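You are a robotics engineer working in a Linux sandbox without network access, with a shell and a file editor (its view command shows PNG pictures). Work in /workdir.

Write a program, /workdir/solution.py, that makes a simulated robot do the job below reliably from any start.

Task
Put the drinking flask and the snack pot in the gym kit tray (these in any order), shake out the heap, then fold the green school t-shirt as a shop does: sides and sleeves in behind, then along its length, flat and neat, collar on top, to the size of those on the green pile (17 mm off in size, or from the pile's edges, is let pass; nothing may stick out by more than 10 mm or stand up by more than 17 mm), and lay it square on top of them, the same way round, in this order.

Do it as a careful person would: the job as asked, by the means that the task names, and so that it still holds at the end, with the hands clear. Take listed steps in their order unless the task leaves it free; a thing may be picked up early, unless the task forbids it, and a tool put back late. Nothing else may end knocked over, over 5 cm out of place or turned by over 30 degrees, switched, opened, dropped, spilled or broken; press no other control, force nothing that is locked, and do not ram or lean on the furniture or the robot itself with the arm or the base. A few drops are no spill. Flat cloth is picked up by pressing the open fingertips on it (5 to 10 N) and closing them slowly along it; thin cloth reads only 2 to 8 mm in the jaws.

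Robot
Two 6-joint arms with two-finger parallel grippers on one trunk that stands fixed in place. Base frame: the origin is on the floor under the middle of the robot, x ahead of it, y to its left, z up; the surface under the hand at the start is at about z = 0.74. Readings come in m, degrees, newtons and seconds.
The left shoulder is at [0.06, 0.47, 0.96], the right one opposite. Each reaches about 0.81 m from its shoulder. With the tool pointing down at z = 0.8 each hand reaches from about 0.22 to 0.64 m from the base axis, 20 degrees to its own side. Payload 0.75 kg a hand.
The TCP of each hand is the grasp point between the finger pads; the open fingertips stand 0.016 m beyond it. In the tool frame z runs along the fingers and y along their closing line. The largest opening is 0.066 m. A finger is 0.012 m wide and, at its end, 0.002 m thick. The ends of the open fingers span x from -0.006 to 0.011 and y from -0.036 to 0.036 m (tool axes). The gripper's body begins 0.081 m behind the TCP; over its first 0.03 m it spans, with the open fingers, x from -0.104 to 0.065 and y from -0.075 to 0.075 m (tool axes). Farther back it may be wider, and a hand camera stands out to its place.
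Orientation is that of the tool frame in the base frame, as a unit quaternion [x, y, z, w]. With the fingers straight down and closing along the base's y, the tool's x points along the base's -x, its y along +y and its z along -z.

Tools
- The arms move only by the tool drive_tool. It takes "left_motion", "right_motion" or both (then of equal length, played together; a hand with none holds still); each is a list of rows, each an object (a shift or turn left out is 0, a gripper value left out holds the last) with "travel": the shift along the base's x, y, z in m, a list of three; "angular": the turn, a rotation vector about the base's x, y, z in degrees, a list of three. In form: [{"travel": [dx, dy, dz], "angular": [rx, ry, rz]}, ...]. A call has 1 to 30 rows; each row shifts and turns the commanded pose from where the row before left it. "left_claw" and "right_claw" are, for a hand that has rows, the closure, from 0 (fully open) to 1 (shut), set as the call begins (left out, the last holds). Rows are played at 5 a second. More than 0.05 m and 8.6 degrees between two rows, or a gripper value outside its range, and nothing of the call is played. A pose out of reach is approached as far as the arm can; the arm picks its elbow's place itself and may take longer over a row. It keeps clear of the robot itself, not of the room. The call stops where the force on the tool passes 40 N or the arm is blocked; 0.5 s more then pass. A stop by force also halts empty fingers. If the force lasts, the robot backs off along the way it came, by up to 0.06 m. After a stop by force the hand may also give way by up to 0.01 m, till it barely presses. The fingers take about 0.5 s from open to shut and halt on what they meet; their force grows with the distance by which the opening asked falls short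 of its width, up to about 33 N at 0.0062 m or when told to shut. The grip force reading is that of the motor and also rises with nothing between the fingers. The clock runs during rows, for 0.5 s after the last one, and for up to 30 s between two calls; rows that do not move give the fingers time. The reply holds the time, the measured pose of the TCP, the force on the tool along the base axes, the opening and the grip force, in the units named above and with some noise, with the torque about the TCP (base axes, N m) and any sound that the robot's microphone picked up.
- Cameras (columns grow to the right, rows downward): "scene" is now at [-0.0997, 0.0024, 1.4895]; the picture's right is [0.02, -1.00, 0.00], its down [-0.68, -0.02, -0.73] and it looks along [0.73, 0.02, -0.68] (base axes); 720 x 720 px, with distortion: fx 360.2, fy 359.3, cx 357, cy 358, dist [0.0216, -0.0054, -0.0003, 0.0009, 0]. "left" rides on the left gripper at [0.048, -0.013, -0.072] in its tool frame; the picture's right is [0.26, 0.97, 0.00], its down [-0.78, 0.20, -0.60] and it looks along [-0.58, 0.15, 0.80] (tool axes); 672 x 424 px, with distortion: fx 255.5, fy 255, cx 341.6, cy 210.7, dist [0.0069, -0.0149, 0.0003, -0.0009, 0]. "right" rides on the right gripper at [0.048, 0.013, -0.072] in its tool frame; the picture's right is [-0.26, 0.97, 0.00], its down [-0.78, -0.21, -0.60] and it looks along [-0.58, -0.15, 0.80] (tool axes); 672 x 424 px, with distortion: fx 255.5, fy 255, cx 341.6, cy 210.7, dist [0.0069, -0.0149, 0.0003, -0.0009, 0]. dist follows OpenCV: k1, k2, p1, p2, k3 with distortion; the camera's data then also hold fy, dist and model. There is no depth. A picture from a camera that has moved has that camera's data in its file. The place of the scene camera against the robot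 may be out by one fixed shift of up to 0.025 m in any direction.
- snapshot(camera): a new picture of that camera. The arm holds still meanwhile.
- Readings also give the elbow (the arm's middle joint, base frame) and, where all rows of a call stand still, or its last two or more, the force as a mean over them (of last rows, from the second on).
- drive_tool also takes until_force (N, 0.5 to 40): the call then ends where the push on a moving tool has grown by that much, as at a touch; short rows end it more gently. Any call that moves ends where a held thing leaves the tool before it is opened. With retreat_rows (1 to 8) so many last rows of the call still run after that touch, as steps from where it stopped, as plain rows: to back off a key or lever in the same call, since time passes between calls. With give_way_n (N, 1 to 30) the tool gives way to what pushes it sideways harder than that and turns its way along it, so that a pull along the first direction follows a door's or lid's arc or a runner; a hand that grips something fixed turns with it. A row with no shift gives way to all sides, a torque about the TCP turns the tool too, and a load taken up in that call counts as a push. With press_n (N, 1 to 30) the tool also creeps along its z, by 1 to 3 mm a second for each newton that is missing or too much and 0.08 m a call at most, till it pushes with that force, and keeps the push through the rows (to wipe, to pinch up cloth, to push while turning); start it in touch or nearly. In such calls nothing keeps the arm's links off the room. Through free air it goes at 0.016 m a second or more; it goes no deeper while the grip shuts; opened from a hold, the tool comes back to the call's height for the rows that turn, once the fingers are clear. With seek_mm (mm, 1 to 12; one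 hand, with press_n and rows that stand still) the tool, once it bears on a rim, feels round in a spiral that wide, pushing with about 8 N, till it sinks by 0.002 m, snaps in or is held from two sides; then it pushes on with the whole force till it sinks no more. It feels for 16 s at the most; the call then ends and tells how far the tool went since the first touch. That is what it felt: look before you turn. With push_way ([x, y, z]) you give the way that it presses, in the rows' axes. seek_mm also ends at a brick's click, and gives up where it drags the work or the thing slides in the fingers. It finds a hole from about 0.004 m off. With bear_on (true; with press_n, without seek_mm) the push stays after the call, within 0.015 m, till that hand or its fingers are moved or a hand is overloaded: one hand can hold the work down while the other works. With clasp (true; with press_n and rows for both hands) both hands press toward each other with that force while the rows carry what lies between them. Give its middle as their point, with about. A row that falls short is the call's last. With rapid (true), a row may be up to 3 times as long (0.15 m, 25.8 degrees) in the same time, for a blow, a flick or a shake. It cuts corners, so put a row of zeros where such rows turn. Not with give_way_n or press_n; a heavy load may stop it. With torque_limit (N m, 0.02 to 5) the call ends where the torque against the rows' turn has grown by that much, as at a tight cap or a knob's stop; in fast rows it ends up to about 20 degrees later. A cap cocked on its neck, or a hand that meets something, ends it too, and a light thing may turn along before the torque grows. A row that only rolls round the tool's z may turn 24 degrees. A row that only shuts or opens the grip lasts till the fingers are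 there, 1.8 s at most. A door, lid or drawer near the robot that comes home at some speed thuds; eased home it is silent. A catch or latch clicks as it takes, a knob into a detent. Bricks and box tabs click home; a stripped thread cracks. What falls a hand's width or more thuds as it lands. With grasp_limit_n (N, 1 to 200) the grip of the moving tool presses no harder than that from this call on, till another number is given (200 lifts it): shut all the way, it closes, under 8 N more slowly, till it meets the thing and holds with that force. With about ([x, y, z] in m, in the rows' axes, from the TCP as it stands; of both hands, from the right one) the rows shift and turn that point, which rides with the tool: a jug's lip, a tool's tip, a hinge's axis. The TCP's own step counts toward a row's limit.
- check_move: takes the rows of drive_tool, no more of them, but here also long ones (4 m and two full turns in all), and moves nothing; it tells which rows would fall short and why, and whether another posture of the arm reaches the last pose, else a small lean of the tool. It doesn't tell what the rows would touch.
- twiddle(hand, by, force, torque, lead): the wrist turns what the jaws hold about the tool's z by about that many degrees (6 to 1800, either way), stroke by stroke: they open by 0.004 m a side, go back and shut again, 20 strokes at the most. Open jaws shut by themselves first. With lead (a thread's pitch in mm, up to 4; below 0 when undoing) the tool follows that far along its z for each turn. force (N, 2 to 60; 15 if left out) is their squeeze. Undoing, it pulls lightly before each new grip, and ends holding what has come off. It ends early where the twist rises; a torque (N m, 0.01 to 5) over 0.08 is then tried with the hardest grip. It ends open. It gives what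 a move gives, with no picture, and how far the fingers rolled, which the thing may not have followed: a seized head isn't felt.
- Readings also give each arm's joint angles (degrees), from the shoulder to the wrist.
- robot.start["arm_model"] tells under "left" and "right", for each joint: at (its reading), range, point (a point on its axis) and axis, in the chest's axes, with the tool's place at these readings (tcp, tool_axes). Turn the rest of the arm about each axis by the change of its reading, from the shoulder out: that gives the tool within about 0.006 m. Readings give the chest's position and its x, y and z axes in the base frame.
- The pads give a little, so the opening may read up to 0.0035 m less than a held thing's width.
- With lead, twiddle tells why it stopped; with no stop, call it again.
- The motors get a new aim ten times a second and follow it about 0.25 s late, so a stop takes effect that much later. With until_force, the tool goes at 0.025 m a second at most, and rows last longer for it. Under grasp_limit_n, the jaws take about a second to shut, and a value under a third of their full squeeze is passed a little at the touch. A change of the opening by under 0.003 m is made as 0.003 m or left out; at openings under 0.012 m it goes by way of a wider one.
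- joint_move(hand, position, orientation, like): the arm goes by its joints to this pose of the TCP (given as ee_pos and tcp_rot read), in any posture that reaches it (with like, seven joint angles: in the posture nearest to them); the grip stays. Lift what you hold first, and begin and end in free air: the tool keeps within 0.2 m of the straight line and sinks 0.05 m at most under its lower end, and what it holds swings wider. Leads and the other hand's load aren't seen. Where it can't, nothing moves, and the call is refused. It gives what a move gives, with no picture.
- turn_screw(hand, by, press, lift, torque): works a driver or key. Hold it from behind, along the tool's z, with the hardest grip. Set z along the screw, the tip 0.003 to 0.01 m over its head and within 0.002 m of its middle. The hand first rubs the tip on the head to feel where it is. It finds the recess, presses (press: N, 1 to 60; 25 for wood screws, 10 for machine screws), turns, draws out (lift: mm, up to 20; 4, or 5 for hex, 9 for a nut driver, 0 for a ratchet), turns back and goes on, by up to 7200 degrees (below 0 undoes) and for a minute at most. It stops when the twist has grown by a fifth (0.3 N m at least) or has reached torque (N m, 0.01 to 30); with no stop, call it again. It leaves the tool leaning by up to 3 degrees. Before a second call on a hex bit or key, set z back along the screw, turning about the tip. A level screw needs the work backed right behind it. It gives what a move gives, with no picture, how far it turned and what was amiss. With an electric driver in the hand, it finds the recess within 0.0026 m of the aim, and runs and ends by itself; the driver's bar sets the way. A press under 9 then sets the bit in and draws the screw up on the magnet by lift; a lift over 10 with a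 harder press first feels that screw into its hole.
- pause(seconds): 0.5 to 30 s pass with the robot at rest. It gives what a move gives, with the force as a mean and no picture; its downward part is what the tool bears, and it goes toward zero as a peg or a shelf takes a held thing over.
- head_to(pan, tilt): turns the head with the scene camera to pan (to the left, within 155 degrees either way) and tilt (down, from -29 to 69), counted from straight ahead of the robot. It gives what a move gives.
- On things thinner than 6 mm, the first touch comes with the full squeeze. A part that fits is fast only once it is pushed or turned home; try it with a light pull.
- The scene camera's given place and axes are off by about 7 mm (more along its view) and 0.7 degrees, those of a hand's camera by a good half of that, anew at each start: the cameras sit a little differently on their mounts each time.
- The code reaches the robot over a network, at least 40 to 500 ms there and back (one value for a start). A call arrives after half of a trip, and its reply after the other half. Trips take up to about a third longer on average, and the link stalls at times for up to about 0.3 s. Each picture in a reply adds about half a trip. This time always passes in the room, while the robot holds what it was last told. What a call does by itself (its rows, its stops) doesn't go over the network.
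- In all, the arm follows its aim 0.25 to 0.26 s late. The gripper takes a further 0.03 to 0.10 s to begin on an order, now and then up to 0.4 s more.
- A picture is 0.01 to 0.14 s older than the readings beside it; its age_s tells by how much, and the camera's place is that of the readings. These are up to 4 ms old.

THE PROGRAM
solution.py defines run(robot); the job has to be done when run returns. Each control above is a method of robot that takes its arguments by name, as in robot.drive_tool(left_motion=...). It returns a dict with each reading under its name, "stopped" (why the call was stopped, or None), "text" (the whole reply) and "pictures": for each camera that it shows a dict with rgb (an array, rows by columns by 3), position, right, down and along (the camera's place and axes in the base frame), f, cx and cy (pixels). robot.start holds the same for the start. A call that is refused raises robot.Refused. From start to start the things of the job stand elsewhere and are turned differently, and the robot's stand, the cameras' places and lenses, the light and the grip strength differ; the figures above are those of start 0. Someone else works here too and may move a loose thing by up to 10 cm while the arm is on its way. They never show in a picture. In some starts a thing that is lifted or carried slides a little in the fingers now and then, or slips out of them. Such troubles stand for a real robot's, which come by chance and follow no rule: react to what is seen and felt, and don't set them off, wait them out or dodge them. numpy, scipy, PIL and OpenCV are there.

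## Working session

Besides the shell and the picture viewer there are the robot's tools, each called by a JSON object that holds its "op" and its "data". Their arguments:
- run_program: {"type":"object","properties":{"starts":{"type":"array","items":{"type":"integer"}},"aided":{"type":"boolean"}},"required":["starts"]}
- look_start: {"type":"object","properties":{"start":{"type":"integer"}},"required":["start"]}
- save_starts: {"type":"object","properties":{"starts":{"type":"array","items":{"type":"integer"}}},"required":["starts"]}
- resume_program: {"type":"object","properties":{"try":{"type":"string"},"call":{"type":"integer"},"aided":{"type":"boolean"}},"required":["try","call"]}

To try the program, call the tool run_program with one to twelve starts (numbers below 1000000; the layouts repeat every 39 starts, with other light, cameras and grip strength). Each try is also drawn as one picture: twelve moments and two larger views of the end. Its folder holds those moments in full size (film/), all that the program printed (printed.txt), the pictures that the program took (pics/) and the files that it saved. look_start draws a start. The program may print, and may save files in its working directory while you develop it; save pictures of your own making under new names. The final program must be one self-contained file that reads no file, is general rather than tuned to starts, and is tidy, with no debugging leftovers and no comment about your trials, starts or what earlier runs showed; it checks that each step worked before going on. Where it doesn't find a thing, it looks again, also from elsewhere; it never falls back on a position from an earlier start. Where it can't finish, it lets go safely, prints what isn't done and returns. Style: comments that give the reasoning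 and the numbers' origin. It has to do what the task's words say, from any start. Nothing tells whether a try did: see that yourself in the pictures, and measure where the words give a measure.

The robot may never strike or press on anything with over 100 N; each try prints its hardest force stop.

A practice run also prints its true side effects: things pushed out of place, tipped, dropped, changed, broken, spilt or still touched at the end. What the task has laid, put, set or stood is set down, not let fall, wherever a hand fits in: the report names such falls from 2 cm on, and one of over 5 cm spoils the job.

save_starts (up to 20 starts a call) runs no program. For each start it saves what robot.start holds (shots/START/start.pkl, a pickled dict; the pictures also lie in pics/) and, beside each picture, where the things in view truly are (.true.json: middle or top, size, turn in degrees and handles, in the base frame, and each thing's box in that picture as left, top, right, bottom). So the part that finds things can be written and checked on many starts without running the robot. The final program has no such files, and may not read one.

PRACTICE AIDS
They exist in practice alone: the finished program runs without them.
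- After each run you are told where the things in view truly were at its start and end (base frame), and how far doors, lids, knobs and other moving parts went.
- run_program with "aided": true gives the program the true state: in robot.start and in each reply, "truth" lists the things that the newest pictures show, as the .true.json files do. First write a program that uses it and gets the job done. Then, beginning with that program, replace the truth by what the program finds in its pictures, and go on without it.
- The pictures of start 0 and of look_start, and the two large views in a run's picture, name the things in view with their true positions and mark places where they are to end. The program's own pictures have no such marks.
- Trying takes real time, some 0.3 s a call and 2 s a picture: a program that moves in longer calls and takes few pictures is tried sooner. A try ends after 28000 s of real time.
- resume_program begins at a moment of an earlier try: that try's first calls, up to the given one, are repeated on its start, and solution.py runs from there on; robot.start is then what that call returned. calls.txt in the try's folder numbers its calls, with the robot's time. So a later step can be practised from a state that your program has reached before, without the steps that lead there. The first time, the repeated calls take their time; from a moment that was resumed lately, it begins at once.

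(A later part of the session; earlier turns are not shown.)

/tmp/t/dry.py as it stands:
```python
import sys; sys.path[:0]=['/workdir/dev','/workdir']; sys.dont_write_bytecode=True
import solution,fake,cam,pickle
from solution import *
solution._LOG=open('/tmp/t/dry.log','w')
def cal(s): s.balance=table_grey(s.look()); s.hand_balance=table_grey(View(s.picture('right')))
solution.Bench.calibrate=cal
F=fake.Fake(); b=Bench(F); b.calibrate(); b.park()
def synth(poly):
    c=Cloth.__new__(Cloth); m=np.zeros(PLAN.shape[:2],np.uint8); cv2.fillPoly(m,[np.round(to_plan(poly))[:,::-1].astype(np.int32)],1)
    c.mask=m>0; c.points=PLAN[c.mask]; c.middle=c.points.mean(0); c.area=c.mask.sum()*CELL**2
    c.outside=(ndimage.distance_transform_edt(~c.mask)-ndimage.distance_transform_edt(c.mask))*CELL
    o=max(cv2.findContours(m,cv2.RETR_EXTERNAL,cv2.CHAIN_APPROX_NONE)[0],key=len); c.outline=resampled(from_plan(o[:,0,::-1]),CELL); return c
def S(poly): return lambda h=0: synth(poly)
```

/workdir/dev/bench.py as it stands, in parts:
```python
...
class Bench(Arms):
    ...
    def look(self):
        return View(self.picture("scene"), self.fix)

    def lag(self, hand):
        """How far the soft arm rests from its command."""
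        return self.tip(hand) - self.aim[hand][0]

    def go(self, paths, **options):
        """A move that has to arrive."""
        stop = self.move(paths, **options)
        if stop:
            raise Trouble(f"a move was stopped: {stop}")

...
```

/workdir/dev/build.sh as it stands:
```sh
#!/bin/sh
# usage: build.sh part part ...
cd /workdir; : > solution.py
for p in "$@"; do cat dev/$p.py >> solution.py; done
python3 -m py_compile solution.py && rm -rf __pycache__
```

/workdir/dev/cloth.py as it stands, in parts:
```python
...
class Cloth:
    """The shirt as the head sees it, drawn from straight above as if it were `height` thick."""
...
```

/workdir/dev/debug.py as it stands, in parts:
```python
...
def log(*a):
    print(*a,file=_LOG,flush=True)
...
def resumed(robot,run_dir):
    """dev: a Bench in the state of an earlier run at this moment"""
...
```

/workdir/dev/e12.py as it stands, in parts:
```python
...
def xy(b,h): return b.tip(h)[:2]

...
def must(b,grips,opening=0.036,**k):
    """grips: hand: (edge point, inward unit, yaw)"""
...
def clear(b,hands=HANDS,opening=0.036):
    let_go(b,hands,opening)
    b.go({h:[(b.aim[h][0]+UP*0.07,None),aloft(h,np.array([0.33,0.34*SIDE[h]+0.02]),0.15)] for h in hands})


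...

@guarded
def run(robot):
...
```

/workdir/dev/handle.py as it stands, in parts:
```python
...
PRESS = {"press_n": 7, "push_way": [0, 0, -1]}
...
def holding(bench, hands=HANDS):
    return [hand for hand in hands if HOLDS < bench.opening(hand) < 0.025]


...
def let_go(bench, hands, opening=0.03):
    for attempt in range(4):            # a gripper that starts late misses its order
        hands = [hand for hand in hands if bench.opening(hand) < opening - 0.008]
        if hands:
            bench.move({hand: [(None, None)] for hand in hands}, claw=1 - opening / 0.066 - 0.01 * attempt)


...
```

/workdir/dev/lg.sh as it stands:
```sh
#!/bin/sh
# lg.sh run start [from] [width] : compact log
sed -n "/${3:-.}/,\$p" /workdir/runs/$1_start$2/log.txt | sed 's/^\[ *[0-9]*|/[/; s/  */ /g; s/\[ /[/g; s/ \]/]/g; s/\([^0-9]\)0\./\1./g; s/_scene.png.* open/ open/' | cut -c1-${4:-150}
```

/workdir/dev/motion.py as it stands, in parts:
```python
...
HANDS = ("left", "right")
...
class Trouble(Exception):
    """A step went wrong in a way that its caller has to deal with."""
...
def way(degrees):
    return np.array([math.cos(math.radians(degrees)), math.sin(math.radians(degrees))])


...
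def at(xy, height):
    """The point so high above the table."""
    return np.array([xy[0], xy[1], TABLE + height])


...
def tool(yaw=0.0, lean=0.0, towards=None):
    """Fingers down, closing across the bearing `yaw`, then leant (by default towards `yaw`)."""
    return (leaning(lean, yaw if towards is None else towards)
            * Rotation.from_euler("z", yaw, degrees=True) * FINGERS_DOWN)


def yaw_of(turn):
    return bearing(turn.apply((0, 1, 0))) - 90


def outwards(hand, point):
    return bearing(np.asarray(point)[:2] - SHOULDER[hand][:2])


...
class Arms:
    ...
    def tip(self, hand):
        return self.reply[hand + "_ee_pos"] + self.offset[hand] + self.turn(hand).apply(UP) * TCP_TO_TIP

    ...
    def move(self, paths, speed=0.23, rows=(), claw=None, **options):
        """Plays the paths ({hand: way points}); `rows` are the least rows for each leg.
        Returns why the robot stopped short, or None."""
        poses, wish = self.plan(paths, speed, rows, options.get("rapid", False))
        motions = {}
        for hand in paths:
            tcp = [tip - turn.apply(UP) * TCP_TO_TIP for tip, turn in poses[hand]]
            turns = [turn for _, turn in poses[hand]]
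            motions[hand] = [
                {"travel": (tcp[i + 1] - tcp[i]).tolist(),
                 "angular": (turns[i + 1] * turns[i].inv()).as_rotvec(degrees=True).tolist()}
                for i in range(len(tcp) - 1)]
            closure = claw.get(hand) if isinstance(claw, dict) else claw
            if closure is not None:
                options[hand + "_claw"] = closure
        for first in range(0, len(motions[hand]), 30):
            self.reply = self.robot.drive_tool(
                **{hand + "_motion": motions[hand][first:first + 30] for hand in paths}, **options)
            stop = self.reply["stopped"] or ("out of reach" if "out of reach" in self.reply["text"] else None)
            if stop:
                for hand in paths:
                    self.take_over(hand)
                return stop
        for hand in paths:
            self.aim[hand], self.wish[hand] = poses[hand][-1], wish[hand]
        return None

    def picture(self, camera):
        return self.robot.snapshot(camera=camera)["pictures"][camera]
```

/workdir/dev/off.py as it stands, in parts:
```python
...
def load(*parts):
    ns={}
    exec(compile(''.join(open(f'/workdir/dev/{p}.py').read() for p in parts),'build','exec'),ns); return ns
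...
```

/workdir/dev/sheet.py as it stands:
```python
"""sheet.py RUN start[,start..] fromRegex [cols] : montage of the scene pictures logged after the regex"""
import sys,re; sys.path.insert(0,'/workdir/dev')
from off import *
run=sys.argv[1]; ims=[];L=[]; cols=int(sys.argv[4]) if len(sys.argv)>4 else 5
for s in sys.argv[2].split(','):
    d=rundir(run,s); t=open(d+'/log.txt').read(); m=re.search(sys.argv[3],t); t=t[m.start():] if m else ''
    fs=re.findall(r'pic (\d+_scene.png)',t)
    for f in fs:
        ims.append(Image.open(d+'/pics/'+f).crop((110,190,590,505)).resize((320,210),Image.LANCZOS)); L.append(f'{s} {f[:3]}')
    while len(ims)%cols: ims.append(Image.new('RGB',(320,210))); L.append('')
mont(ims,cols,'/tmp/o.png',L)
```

View /tmp/q.png

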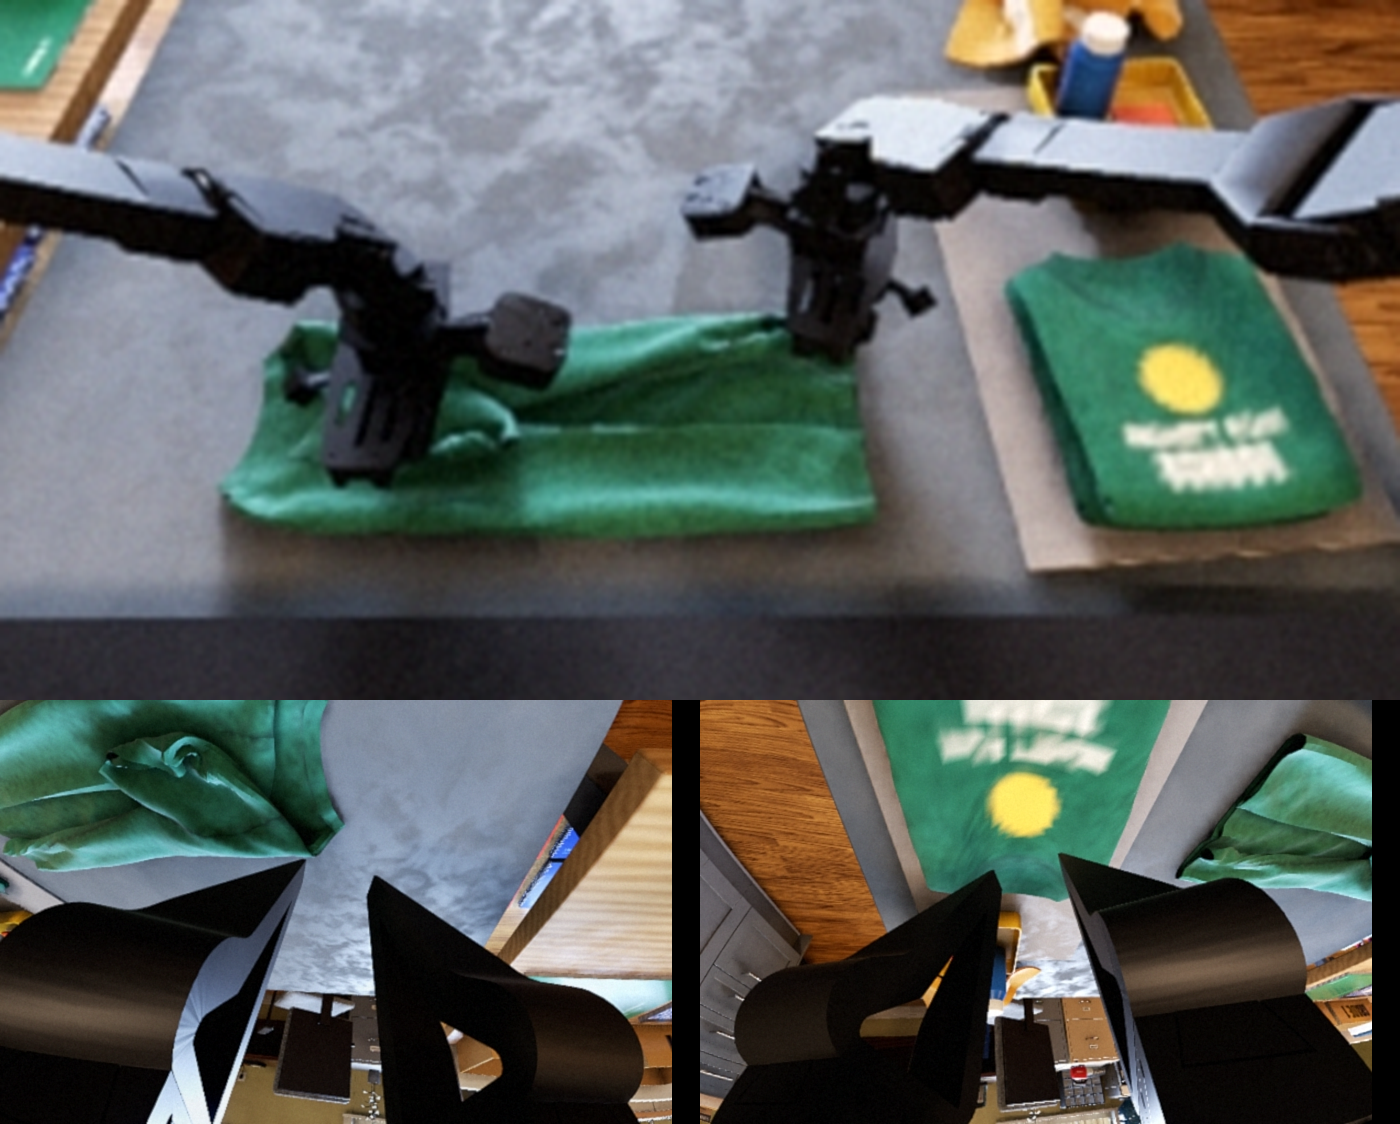

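```bash
cd /workdir; cat dev/e7.py | tail -14; cut -c1-330 runs/011_start0/log.txt | tail -40; python3 - <<'EOF'
import json,glob,numpy as np
P=[]
for f in sorted(glob.glob('/workdir/shots/*/pics/*scene*.true.json')):
    d=json.load(open(f)); d=d if isinstance(d,list) else d.get('things',d)
    t=[x for x in d if x['name']=='folded green t-shirt']
    if not t: continue
    t=max(t,key=lambda x:x['centre'][2]); P.append(t['centre'][:3]); last=t
print(last); P=np.array(P); print(len(P),P.min(0),P.max(0),P.mean(0)); print(np.round(P[:,:2]*1000).astype(int).tolist())
EOF
```

```text
        t=tool(yaw,lean); p=at((.32,y),z)
        rows=rel(h,p,t)+[dict(travel=[-.01,0,0])]*14
        r=robot.check_move(**{h+'_motion':rows}); tx=r['text'] if isinstance(r,dict) else str(r)
        if first: log(tx[:600]); first=False
        m=re.search(r'row (\d+):([^;]*)',tx)
        log(h,y,z,yaw,lean,('x=%.2f'%(.32-.01*(int(m[1])-2)),m[2][:60]) if m else tx[:80])
    for y in (-.15,0.05,.23):
      for xr,xl,lr,ll in ((.295,.445,0,0),(.295,.445,25,25),(.295,.445,40,40),(.445,.295,25,25)):
        M={}
        for h,x,l in (('right',xr,lr),('left',xl,ll)):
            p=at((x,y),0); t=within_reach(h,p,tool(outwards(h,p),l))
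            if t is None: M=None; break
            M[h+'_motion']=rel(h,p,t)
        log(y,xr,xl,lr,ll,M and robot.check_move(**M)['text'][:260].replace('\n',' '))
right 0.1 -0.008 90 30 ('x=0.24', " the arm would meet the robot's body")
right 0.1 -0.008 0 20 ('x=0.33', ' the arm is stretched')
right 0.1 -0.008 0 40 ('x=0.28', " the arm would meet the robot's body")
right -0.31 0.05 0 0 ('x=0.19', " the arm would meet the robot's body")
right -0.31 0.05 30 0 ('x=0.21', " the arm would meet the robot's body")
right -0.31 0.05 60 0 ('x=0.22', " the arm would meet the robot's body")
right -0.31 0.05 90 0 ('x=0.22', " the arm would meet the robot's body")
right -0.31 0.05 0 -15 ('x=0.18', " the arm would meet the robot's body")
right -0.31 0.05 70 30 ('x=0.24', " the arm would meet the robot's body")
right -0.31 0.05 90 30 ('x=0.23', " the arm would meet the robot's body")
right -0.31 0.05 0 20 ('x=0.20', " the arm would meet the robot's body")
right -0.31 0.05 0 40 ('x=0.28', " the arm would meet the robot's body")
left 0.25 -0.008 0 0 ('x=0.23', " the arm would meet the robot's body")
left 0.25 -0.008 -45 0 ('x=0.23', " the arm would meet the robot's body")
left 0.25 -0.008 -90 0 ('x=0.24', " the arm would meet the robot's body")
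left 0.25 -0.008 -60 25 ('x=0.26', " the arm would meet the robot's body")
left 0.25 -0.008 -90 25 ('x=0.24', " the arm would meet the robot's body")
left 0.25 -0.008 0 25 ('x=0.27', " the arm would meet the robot's body")
left 0.0 -0.008 0 0 ('x=0.23', " the arm would meet the robot's body")
left 0.0 -0.008 -45 0 ('x=0.23', " the arm would meet the robot's body")
left 0.0 -0.008 -90 0 ('x=0.24', " the arm would meet the robot's body")
left 0.0 -0.008 -60 25 ('x=0.26', " the arm would meet the robot's body")
left 0.0 -0.008 -90 25 ('x=0.24', " the arm would meet the robot's body")
left 0.0 -0.008 0 25 ('x=0.27', " the arm would meet the robot's body")
right -0.12 0.02 0 0 ('x=0.20', " the arm would meet the robot's body")
right -0.12 0.04 0 0 ('x=0.19', " the arm would meet the robot's body")
right -0.12 0.06 0 0 ('x=0.18', " the arm would meet the robot's body")
right -0.12 0.08 0 0 ('x=0.18', " the arm would meet the robot's body")
-0.15 0.295 0.445 0 0 None
-0.15 0.295 0.445 25 25 None
-0.15 0.295 0.445 40 40 None
-0.15 0.445 0.295 25 25 every row is in reach
0.05 0.295 0.445 0 0 left hand would fall short: row 1 (row 1: the arm is stretched; short by 0.005 m and 1.0 degrees; another posture of the arm reaches the last pose) right hand would fall short: row 1 (row 1: the arm is stretched; short by 0.004 m and 0.0 degrees; another postu
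0.05 0.295 0.445 25 25 every row is in reach
0.05 0.295 0.445 40 40 every row is in reach
0.05 0.445 0.295 25 25 every row is in reach
0.23 0.295 0.445 0 0 None
0.23 0.295 0.445 25 25 None
0.23 0.295 0.445 40 40 None
0.23 0.445 0.295 25 25 None
{'name': 'folded green t-shirt', 'centre': [0.372, -0.317, 0.777], 'size': [0.189, 0.229, 0.021], 'yaw': -86.0, 'tilt': 0, 'foot_top_z': [0.767, 0.788], 'box': [423, 342, 526, 426]}
38 [ 0.367 -0.332  0.777] [ 0.392 -0.295  0.777] [ 0.37723684 -0.31152632  0.777     ]
[[385, -311], [389, -305], [381, -325], [375, -300], [372, -314], [373, -311], [370, -297], [385, -314], [383, -329], [385, -307], [375, -309], [368, -325], [376, -316], [378, -325], [367, -299], [387, -307], [379, -323], [381, -314], [382, -304], [390, -301], [382, -311], [376, -313], [370, -325], [372, -298], [374, -314], [373, -312], [382, -300], [369, -308], [377, -312], [369, -301], [371, -332], [375, -316], [373, -312], [370, -305], [392, -320], [378, -295], [379, -311], [372, -317]]
```

```bash
cd /workdir/dev; tail -3 ../runs/018_start43/calls.txt; python3 - <<'EOF'
s=open('e12.py').read()
head=s[:s.index('@guarded')]
body='''
def axes(yaw): return np.array([way(yaw),way(yaw+90)])
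def extent(cloth,yaw):
    uv=cloth.points@axes(yaw).T
    return np.percentile(uv,0.3,axis=0),np.percentile(uv,99.7,axis=0),uv

def fold_length(b,see,yaw):
    cloth=see(0.01); lo,hi,uv=extent(cloth,yaw); A=axes(yaw)
    band=uv[uv[:,0]<lo[0]+0.05]; vl,vh=np.percentile(band[:,1],(1,99))
    log('STRIP',np.round(lo,3),np.round(hi,3),'hem',round(vl,3),round(vh,3))
    grips={}
    for h,v,s in (('right',vl,1),('left',vh,-1)):
        p=np.array([lo[0]+0.014,v+s*0.002])@A
        grips[h]=(p,A[1]*s,outwards(h,p))
    must(b,grips,opening=0.046,least_lean=24); b.picture('left'); b.picture('right')
    start={h:xy(b,h) for h in HANDS}
    def P(du,z,lean): return {h:(at(start[h]+A[0]*du,z),tool(yaw_of(b.wish[h]),lean)) for h in HANDS}
    def path(*st): return {h:[P(*q)[h] for q in st] for h in HANDS}
    b.go(path((0.0,0.06,25),(-0.04,0.20,30)),speed=0.15)
    c=see(0.006); m=(start['left']+start['right'])/2@A.T; uv=c.points@A.T
    end=np.percentile(uv[np.abs(uv[:,1]-m[1])<0.02][:,0],99.5)-m[0]; log('collar at',round(end,3))
    b.go(path((end-0.14,0.185,30),(end-0.07,0.125,30),(end-0.03,0.06,30),(end-0.018,0.022,30)),speed=0.12); b.look()
    clear(b,opening=0.03)

def carry(b,see,yaw,pile):
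    cloth=see(0.02); lo,hi,uv=extent(cloth,yaw); A=axes(yaw); h='right'
    band=uv[uv[:,0]<lo[0]+0.06]; v=np.percentile(band[:,1],(1,99)).mean()
    log('PACKET',np.round(lo,3),np.round(hi,3),np.round(hi-lo,3))
    spot=np.array([lo[0]+0.016,v])@A; g=yaw-90; turn=tool(g)
    b.go({h:[(at(spot,0.12),turn),(at(spot,0.05),None)]},claw=1-0.06/0.066); b.picture(h)
    b.move({h:[(at(spot,0.018)-b.lag(h),None)]},speed=0.06)
    b.move({h:[(None,None)]},rows=[6],**PRESS)
    b.move({h:[(None,None)]},claw=1); b.picture(h); b.look()
    if not holding(b,[h]): raise Trouble('missed crease')
    b.aim[h]=(np.r_[b.aim[h][0][:2],b.tip(h)[2]-0.008],b.aim[h][1])
    b.go({h:[(at(spot+A[0]*0.01,0.11),None)]},speed=0.1); b.look()
    b.go({h:[(at(spot+A[0]*0.1,0.22),None),(at(spot+A[0]*0.1,0.32),None)]},speed=0.15); b.look(); b.picture('left')
    def P(a,up): return at(pile[:2]+way(pile[2])*a,0.048+up)
    e=pile[2]+90
    b.go({h:[(b.aim[h][0],tool(e))]}); b.look(); b.picture('left')
    b.go({h:[(P(0.125,0.27),tool(e))]},speed=0.15); b.look()
    b.go({h:[(P(0.12,0.2),None),(P(0.09,0.16),None),(P(0.02,0.09),None)]},speed=0.12); b.look()
    b.go({h:[(P(-0.04,0.04),None),(P(-0.09,0.014),tool(e,20,pile[2]))]},speed=0.1); b.look()
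    let_go(b,[h],0.04)
    b.go({h:[(b.aim[h][0]+(-0.02,0,0.08),None),(at((0.3,-0.05),0.25),tool())]}); b.look()

@guarded
def run(robot):
    b=resumed(robot,'018_start43'); pile=pickle.load(open('/workdir/runs/015_start43/pile.pkl','rb')); pickle.dump(pile,open('pile.pkl','wb'))
    def see(h=0.005): return Cloth(b.look(),b.balance,pile,h)
    fold_length(b,see,90.5); carry(b,see,90.5,pile)
'''
open('e13.py','w').write(head+body)
EOF
./build.sh motion camera things bench stow cloth handle debug e13
cat > /tmp/t/d13.py <<'EOF'
exec(open('/tmp/t/dry.py').read())
polys=[[(.268,-.1),(.435,-.1),(.435,.33),(.268,.33)],[(.268,-.1),(.435,-.1),(.435,.09),(.268,.09)],[(.268,-.13),(.435,-.13),(.435,.09),(.268,.09)]]
def see(h=0): return synth(np.array(polys.pop(0)))
fold_length(b,see,90.5); carry(b,see,90.5,np.array([.368,-.308,4.8]))
EOF
cd /tmp/t; python3 d13.py; grep -v "pic" dry.log | cut -c1-170 | tail -24
```

```text
99 187.3 s snapshot
100 187.5 s snapshot
101 187.7 s snapshot
[   0|  2.6] park         L [0.33 0.4  0.96] e=[0 0 0] l=0 F=[0 0 1] w=66.0 R [ 0.33 -0.42  0.96] e=[0 0 0] l=0 F=[0 0 0] w=66.0 
STRIP [-0.103 -0.436] [ 0.327 -0.268] hem -0.433 -0.267
[   0|  6.2] pinch        R [ 0.416 -0.085  0.77 ] e=[0 0 0] l=24 F=[0 0 0] w=46.0 L [ 0.286 -0.086  0.77 ] e=[0 0 0] l=24 F=[0 0 1] w=46.0 
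[   0|  7.4] pinch        R [ 0.416 -0.085  0.748] e=[0 0 0] l=24 F=[0 0 0] w=46.0 L [ 0.286 -0.086  0.748] e=[0 0 0] l=24 F=[0 0 1] w=46.0 
[   0|  9.2] pinch        R [ 0.416 -0.085  0.748] e=[0 0 0] l=24 F=[0 0 0] w=46.0 L [ 0.286 -0.086  0.748] e=[0 0 0] l=24 F=[0 0 1] w=46.0 
[   0| 10.2] pinch        R [ 0.416 -0.085  0.748] e=[0 0 0] l=24 F=[0 0 0] w=3.0 L [ 0.286 -0.086  0.748] e=[0 0 0] l=24 F=[0 0 1] w=3.0 
[   0| 12.4] fold_length  L [ 0.287 -0.126  0.948] e=[0 0 8] l=30 F=[0 0 1] w=3.0 R [ 0.416 -0.125  0.948] e=[0 0 8] l=30 F=[0 0 0] w=3.0 
collar at 0.176
[   0| 16.0] fold_length  L [0.285 0.071 0.77 ] e=[0 0 8] l=24 F=[0 0 1] w=3.0 R [0.415 0.073 0.77 ] e=[0 0 8] l=30 F=[0 0 0] w=3.0 
[   0| 17.0] let_go       L [0.285 0.071 0.77 ] e=[0 0 8] l=24 F=[0 0 1] w=30.0 R [0.415 0.073 0.77 ] e=[0 0 8] l=30 F=[0 0 0] w=30.0 
[   0| 20.0] clear        L [0.33  0.36  0.898] e=[0 0 8] l=17 F=[0 0 1] w=30.0 R [ 0.33  -0.32   0.898] e=[0 0 8] l=17 F=[0 0 0] w=30.0 
PACKET [-0.133 -0.434] [ 0.087 -0.267] [0.22  0.167]
[   0| 22.2] carry        R [ 0.351 -0.114  0.798] e=[0 0 8] l=0 F=[0 0 0] w=60.0 
[   0| 23.8] carry        R [ 0.351 -0.114  0.758] e=[0 0 8] l=0 F=[0 0 0] w=60.0 
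[   0| 25.8] carry        R [ 0.351 -0.114  0.758] e=[0 0 8] l=0 F=[0 0 0] w=60.0 
[   0| 26.8] carry        R [ 0.351 -0.114  0.758] e=[0 0 8] l=0 F=[0 0 0] w=3.0 
[   0| 28.8] carry        R [ 0.351 -0.104  0.858] e=[0 0 8] l=0 F=[0 0 0] w=3.0 
[   0| 31.4] carry        R [ 0.35  -0.014  1.068] e=[0 0 8] l=11 F=[0 0 0] w=3.0 
[   0| 34.6] carry        R [ 0.35  -0.014  1.068] e=[0 0 8] l=11 F=[0 0 0] w=3.0 
[   0| 37.6] carry        R [ 0.493 -0.298  1.066] e=[0 0 8] l=0 F=[0 0 0] w=3.0 
[   0| 40.6] carry        R [ 0.388 -0.306  0.886] e=[0 0 8] l=0 F=[0 0 0] w=3.0 
[   0| 42.8] carry        R [ 0.278 -0.316  0.81 ] e=[0 0 8] l=20 F=[0 0 0] w=3.0 
[   0| 43.8] let_go       R [ 0.278 -0.316  0.81 ] e=[0 0 8] l=20 F=[0 0 0] w=40.0 
[   0| 47.4] carry        R [ 0.3   -0.05   0.998] e=[0 0 8] l=0 F=[0 0 0] w=40.0 
```

{"op": "resume_program", "data": {"try": "018_start43", "call": 101, "aided": true}}

```text
start 43: the program ran to its end; ended at 240 s after 38 calls; force stops 0; side effects: none; picture: runs/019_start43/film.png
truly, at the start (base frame, m): drinking flask middle [0.646, -0.21, 0.797], turned -85.0 degrees; gym tray top [0.614, -0.34, 0.75], turned -85.0 degrees; snack pot middle [0.558, -0.217, 0.762], turned -85.0 degrees; green school t-shirt middle [0.463, 0.159, 0.772], its own corners (two of the hem, then the upper outer ends) [[0.384, 0.155, 0.741], [0.456, 0.163, 0.741], [0.512, 0.061, 0.741], [0.408, 0.236, 0.741]], the middle of its top edge [0.547, 0.137, 0.745], 20% lying open; folded green t-shirt middle [0.373, -0.312, 0.777], turned -84.0 degrees; folded green t-shirt middle [0.385, -0.304, 0.756], turned -87.0 degrees; pile board middle [0.473, -0.299, 0.743], turned -85.0 degrees; gym kit tray middle [0.614, -0.34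, 0.761], turned -85.0 degrees
truly, at the end (base frame, m): drinking flask middle [0.648, -0.31, 0.801], turned -85.0 degrees; gym tray top [0.614, -0.34, 0.75], turned -85.0 degrees; snack pot middle [0.598, -0.351, 0.766], turned -85.0 degrees; green school t-shirt middle [0.338, -0.317, 0.805], its own corners (two of the hem, then the upper outer ends) [[0.463, -0.249, 0.801], [0.432, -0.354, 0.793], [0.357, -0.274, 0.814], [0.306, -0.342, 0.8]], the middle of its top edge [0.44, -0.309, 0.799], 26% lying open; folded green t-shirt middle [0.373, -0.312, 0.777], turned -84.0 degrees; folded green t-shirt middle [0.385, -0.304, 0.756], turned -87.0 degrees; pile board middle [0.473, -0.299, 0.743], turned -85.0 degrees
```

```bash
cd /workdir; dev/lg.sh 019 43; python3 dev/sheet.py 019 43 "resume" 4
```

```text
resume at 187.7 ['arm_model', 'chest axes', 'chest position', 'clock']
 pic 129 open .47 top .772
STRIP [-.098 -.434] [.321 -.265] hem -.433 -.269
[192.3] pinch R [.416 -.081 .773] e=[0 -1 3] l=24 F=[0 1 4] w=46.3 L [.285 -.08 .771] e=[-3 1 1] l=24 F=[0 1 3] w=46.3
[193.5] pinch R [.415 -.081 .747] e=[-1 -3 2] l=24 F=[-4 -6 6] w=46.3 L [.286 -.079 .746] e=[-5 3 -1] l=23 F=[-5 9 5] w=46.3
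[195.1] pinch R [.417 -.08 .746] e=[1 -1 2] l=25 F=[-4 -4 11] w=46.3 L [.289 -.083 .745] e=[-2 -1 -2] l=24 F=[-3 8 10] w=46.1
[196.9] pinch R [.414 -.074 .747] e=[-3 5 2] l=25 F=[-5 -5 9] w=4.1 L [.293 -.083 .744] e=[2 -1 -3] l=25 F=[-2 9 8] w=3.6
 pic 134_left.png
 pic 135_right.png
[199.5] fold_length L [.293 -.12 .918] e=[0 3 -22] l=28 F=[1 -2 -6] w=3.6 R [.413 -.116 .927] e=[-2 -2 -13] l=29 F=[3 4 -5] w=3.8
 pic 138 open .35 top .945
collar at .261
[203.8] fold_length L [.286 .162 .767] e=[-5 2 5] l=21 F=[-4 4 5] w=3.6 R [.412 .167 .764] e=[1 -2 2] l=43 F=[1 0 4] w=3.8
 pic 140 open .21 top .787
[205.4] let_go L [.286 .162 .767] e=[-5 2 5] l=21 F=[-3 2 0] w=29.8 R [.413 .167 .765] e=[1 -1 3] l=43 F=[-4 -8 2] w=29.8
[210.1] clear L [.324 .359 .891] e=[-6 -1 1] l=16 F=[1 -1 -6] w=29.8 R [.33 -.319 .892] e=[0 1 2] l=17 F=[7 5 -3] w=30.0
 pic 143 open .22 top .795
PACKET [.003 -.439] [.187 -.252] [.184 .187]
[213.0] carry R [.341 .02 .793] e=[2 -2 3] l=1 F=[2 2 3] w=60.0
 pic 145_right.png
[214.3] carry R [.34 .021 .758] e=[2 -2 3] l=1 F=[1 1 4] w=60.0
[216.2] carry R [.341 .023 .746] e=[3 0 -9] l=1 F=[0 1 8] w=59.5
[217.7] carry R [.339 .025 .746] e=[1 2 -9] l=1 F=[-2 -2 10] w=6.7
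 pic 149_right.png
 pic 150 open .2 top .795
[219.8] carry R [.338 .025 .828] e=[-1 -7 -22] l=2 F=[3 4 -6] w=6.5
 pic 152 open .17 top .859
[222.4] carry R [.341 .124 1.033] e=[3 2 -27] l=35 F=[5 11 -1] w=6.2
 pic 154 open .11 top 1.062
 pic 155_left.png
[225.8] carry R [.339 .125 1.044] e=[0 3 -16] l=36 F=[3 7 2] w=6.0
 pic 157 open .1 top 1.08
 pic 158_left.png
[229.8] carry R [.496 -.296 1.049] e=[4 2 -9] l=3 F=[18 7 6] w=6.0
 pic 160 open .09 top 1.076
[232.7] carry R [.387 -.307 .876] e=[-1 0 -2] l=2 F=[8 4 -2] w=6.0
 pic 162 open .16 top .904
[234.9] carry R [.279 -.316 .805] e=[1 -1 3] l=18 F=[6 4 -2] w=6.0
 pic 164 open .24 top .844
[236.5] let_go R [.279 -.316 .805] e=[1 -1 3] l=19 F=[0 1 -1] w=40.1
[239.9] carry R [.301 -.051 .989] e=[1 -1 -1] l=1 F=[-5 -10 -3] w=40.1
 pic 167 open .26 top .837
```

View /tmp/o.png

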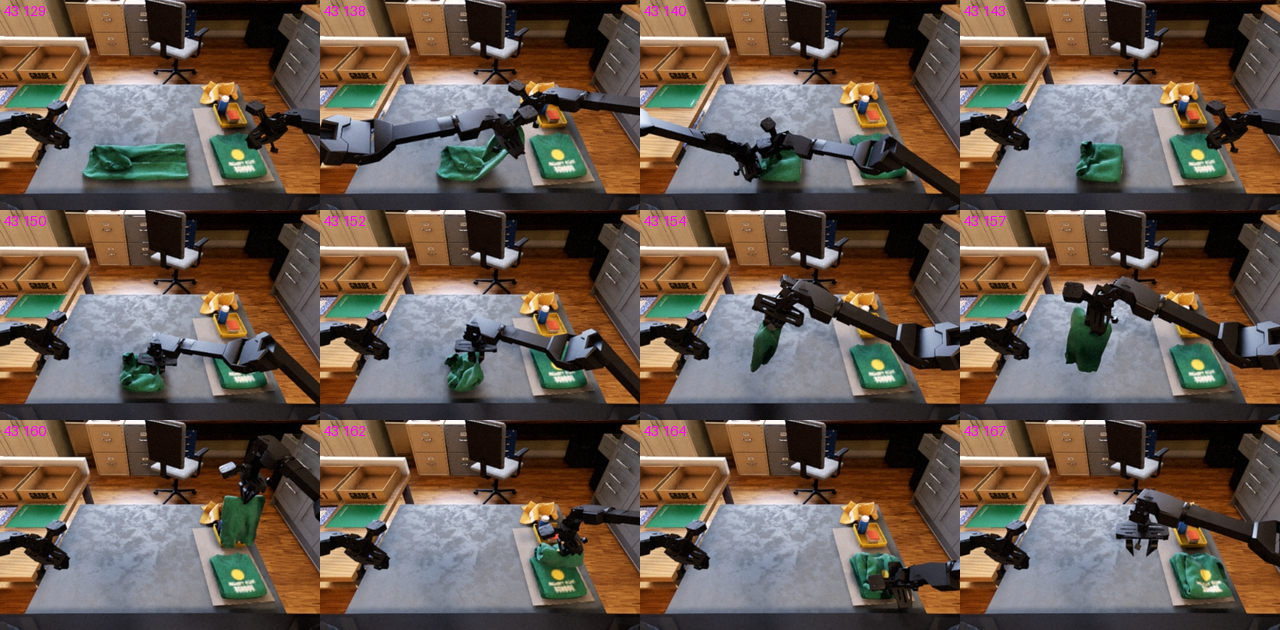

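```bash
cd /workdir/runs/019_start43/pics; python3 -c "
from PIL import Image
im=Image.new('RGB',(1600,1200))
C=[('138',(240,320,440,520)),('143',(240,350,400,510)),('150',(250,330,430,510)),('152',(250,330,430,510)),('154',(240,270,440,470)),('157',(240,270,440,470)),('160',(380,240,580,440)),('162',(400,310,580,490)),('164',(400,340,570,510)),('167',(400,350,560,510))]
for i,(n,c) in enumerate(C): im.paste(Image.open(n+'_scene.png').crop(c).resize((400,400),Image.LANCZOS),((i%4)*400,(i//4)*400))
im.paste(Image.open('155_left.png').resize((400,252)),(800,800)); im.paste(Image.open('158_left.png').resize((400,252)),(1200,800))
im.save('/tmp/q.png')"; grep pic ../log.txt | grep scene | cut -c1-200
```

```text
  pic 129_scene.png [[0.402, -0.095, 0.752], [0.331, -0.098, 0.747], [0.413, 0.228, 0.763], [0.32, 0.213, 0.762]] [0.356, 0.325, 0.742] open 0.47 top 0.772
  pic 138_scene.png [[0.403, -0.128, 0.932], [0.328, -0.138, 0.914], [0.41, 0.086, 0.76], [0.315, 0.073, 0.762]] [0.354, 0.184, 0.743] open 0.35 top 0.945
  pic 140_scene.png [[0.402, 0.155, 0.767], [0.328, 0.153, 0.773], [0.413, 0.089, 0.753], [0.315, 0.078, 0.759]] [0.354, 0.185, 0.742] open 0.21 top 0.787
  pic 143_scene.png [[0.401, 0.173, 0.787], [0.341, 0.164, 0.766], [0.411, 0.084, 0.754], [0.314, 0.076, 0.759]] [0.355, 0.182, 0.742] open 0.22 top 0.795
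  pic 150_scene.png [[0.392, 0.168, 0.788], [0.341, 0.158, 0.76], [0.407, 0.071, 0.754], [0.311, 0.057, 0.754]] [0.349, 0.167, 0.742] open 0.2 top 0.795
  pic 152_scene.png [[0.387, 0.162, 0.778], [0.333, 0.128, 0.762], [0.404, 0.051, 0.781], [0.31, 0.042, 0.801]] [0.344, 0.132, 0.742] open 0.17 top 0.859
  pic 154_scene.png [[0.409, 0.159, 0.841], [0.33, 0.182, 0.84], [0.391, 0.104, 0.969], [0.322, 0.14, 1.001]] [0.366, 0.133, 0.865] open 0.11 top 1.062
  pic 157_scene.png [[0.365, 0.188, 0.854], [0.307, 0.134, 0.833], [0.379, 0.153, 0.989], [0.334, 0.113, 1.001]] [0.371, 0.139, 0.88] open 0.1 top 1.08
  pic 160_scene.png [[0.491, -0.266, 0.835], [0.475, -0.344, 0.849], [0.523, -0.266, 0.97], [0.49, -0.325, 1.014]] [0.506, -0.304, 0.874] open 0.09 top 1.076
  pic 162_scene.png [[0.461, -0.26, 0.789], [0.469, -0.346, 0.789], [0.444, -0.274, 0.826], [0.386, -0.336, 0.843]] [0.507, -0.302, 0.772] open 0.16 top 0.904
  pic 164_scene.png [[0.462, -0.252, 0.801], [0.431, -0.354, 0.794], [0.358, -0.279, 0.816], [0.304, -0.342, 0.797]] [0.438, -0.31, 0.799] open 0.24 top 0.844
  pic 167_scene.png [[0.463, -0.249, 0.801], [0.432, -0.354, 0.793], [0.357, -0.274, 0.814], [0.306, -0.342, 0.8]] [0.44, -0.309, 0.799] open 0.26 top 0.837
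```

View /tmp/q.png

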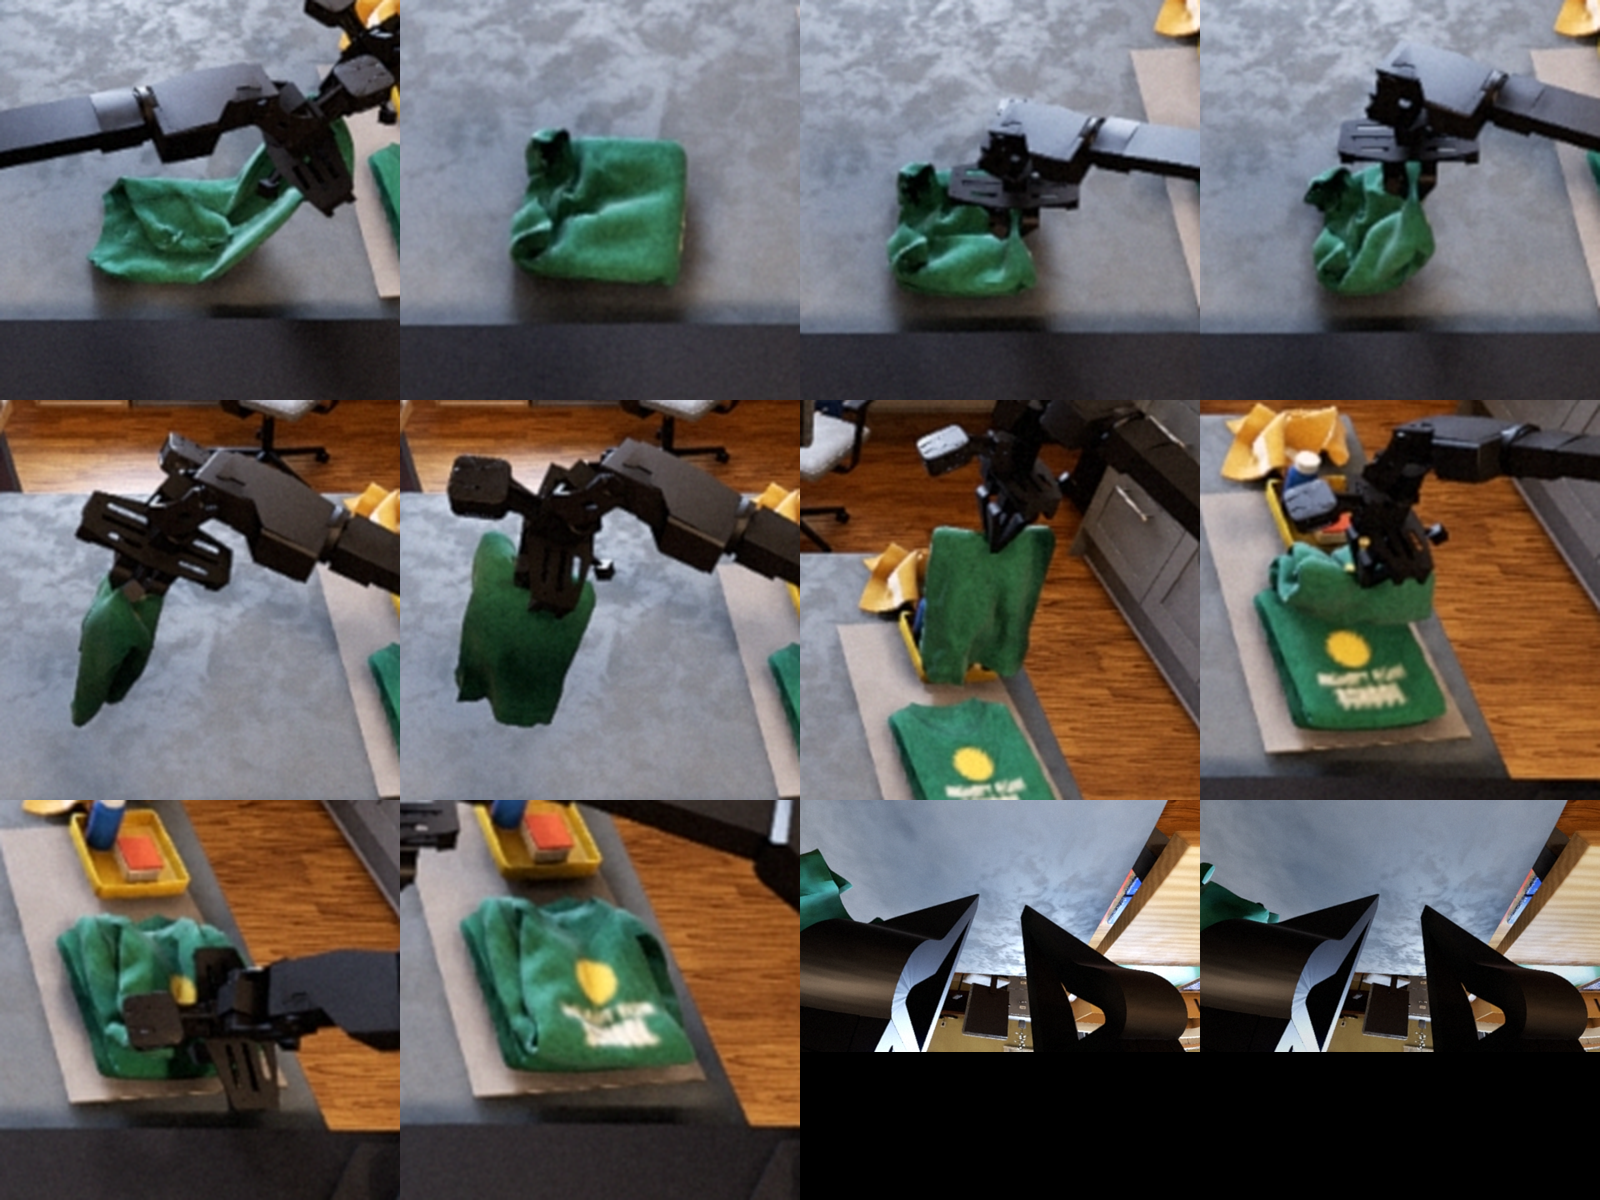

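```bash
cd /workdir; for r in 016 017 018 019; do grep -m1 "^\[" runs/${r}_start43/log.txt | cut -c1-30; grep "^\[" runs/${r}_start43/log.txt | tail -1 | cut -c1-30; done; python3 - <<'EOF'
import pickle
P=pickle.load(open('/workdir/runs/019_start43/pics.pkl','rb'))
for p in (P[0],P[-1]):
    for t in p['truth']:
        if 'school' in t['name']: print(t)
EOF
grep -n "drive_tool\|snapshot" runs/018_start43/calls.txt | sed -n 68,101p | tr '\n' ';' | sed 's/[0-9]*://g; s/drive_tool/d/g; s/snapshot/s/g'; nproc; uptime
```

```text
[ 352| 89.5] let_go       L [0
[ 467|109.1] shake        L [0
[  18| 89.5] let_go       L [0
[ 730|209.0] carry        R [ 
[  14| 89.5] let_go       L [0
[ 514|187.2] clear        L [0
[ 573|192.3] pinch        R [ 
[ 961|239.9] carry        R [ 
{'name': 'green school t-shirt', 'centre': [0.352, 0.126, 0.749], 'corners': [[0.281, 0.32, 0.758], [0.272, -0.097, 0.754], [0.441, -0.097, 0.749], [0.405, 0.336, 0.742]], 'top_z': 0.772, 'own_corners': [[0.402, -0.095, 0.752], [0.331, -0.098, 0.747], [0.413, 0.228, 0.763], [0.32, 0.213, 0.762]], 'lies_open': 0.47, 'neck': [0.356, 0.325, 0.742]}
{'name': 'green school t-shirt', 'centre': [0.338, -0.317, 0.805], 'corners': [[0.255, -0.242, 0.816], [0.251, -0.399, 0.806], [0.45, -0.402, 0.795], [0.464, -0.237, 0.799]], 'top_z': 0.837, 'own_corners': [[0.463, -0.249, 0.801], [0.432, -0.354, 0.793], [0.357, -0.274, 0.814], [0.306, -0.342, 0.8]], 'lies_open': 0.26, 'neck': [0.44, -0.309, 0.799]}
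69 121.5 s d;70 123.6 s d;71 126.7 s d;72 128.1 s d;73 128.2 s s;74 131.5 s d;75 132.9 s d;76 135.8 s d;77 135.9 s s;78 139.9 s d;79 141.2 s d;80 142.8 s d;81 148.4 s d;82 151.2 s d;83 152.6 s d;84 152.7 s s;85 156.0 s d;86 157.9 s d;87 160.7 s d;88 160.8 s s;89 165.1 s d;90 166.3 s d;91 167.9 s d;92 173.5 s d;93 173.6 s s;94 173.8 s s;95 177.6 s d;96 177.7 s s;97 184.4 s d;98 187.2 s d;99 187.3 s s;100 187.5 s s;101 187.7 s s;2
 18:59:00 up  4:29,  0 users,  load average: 0.02, 0.01, 0.00
```

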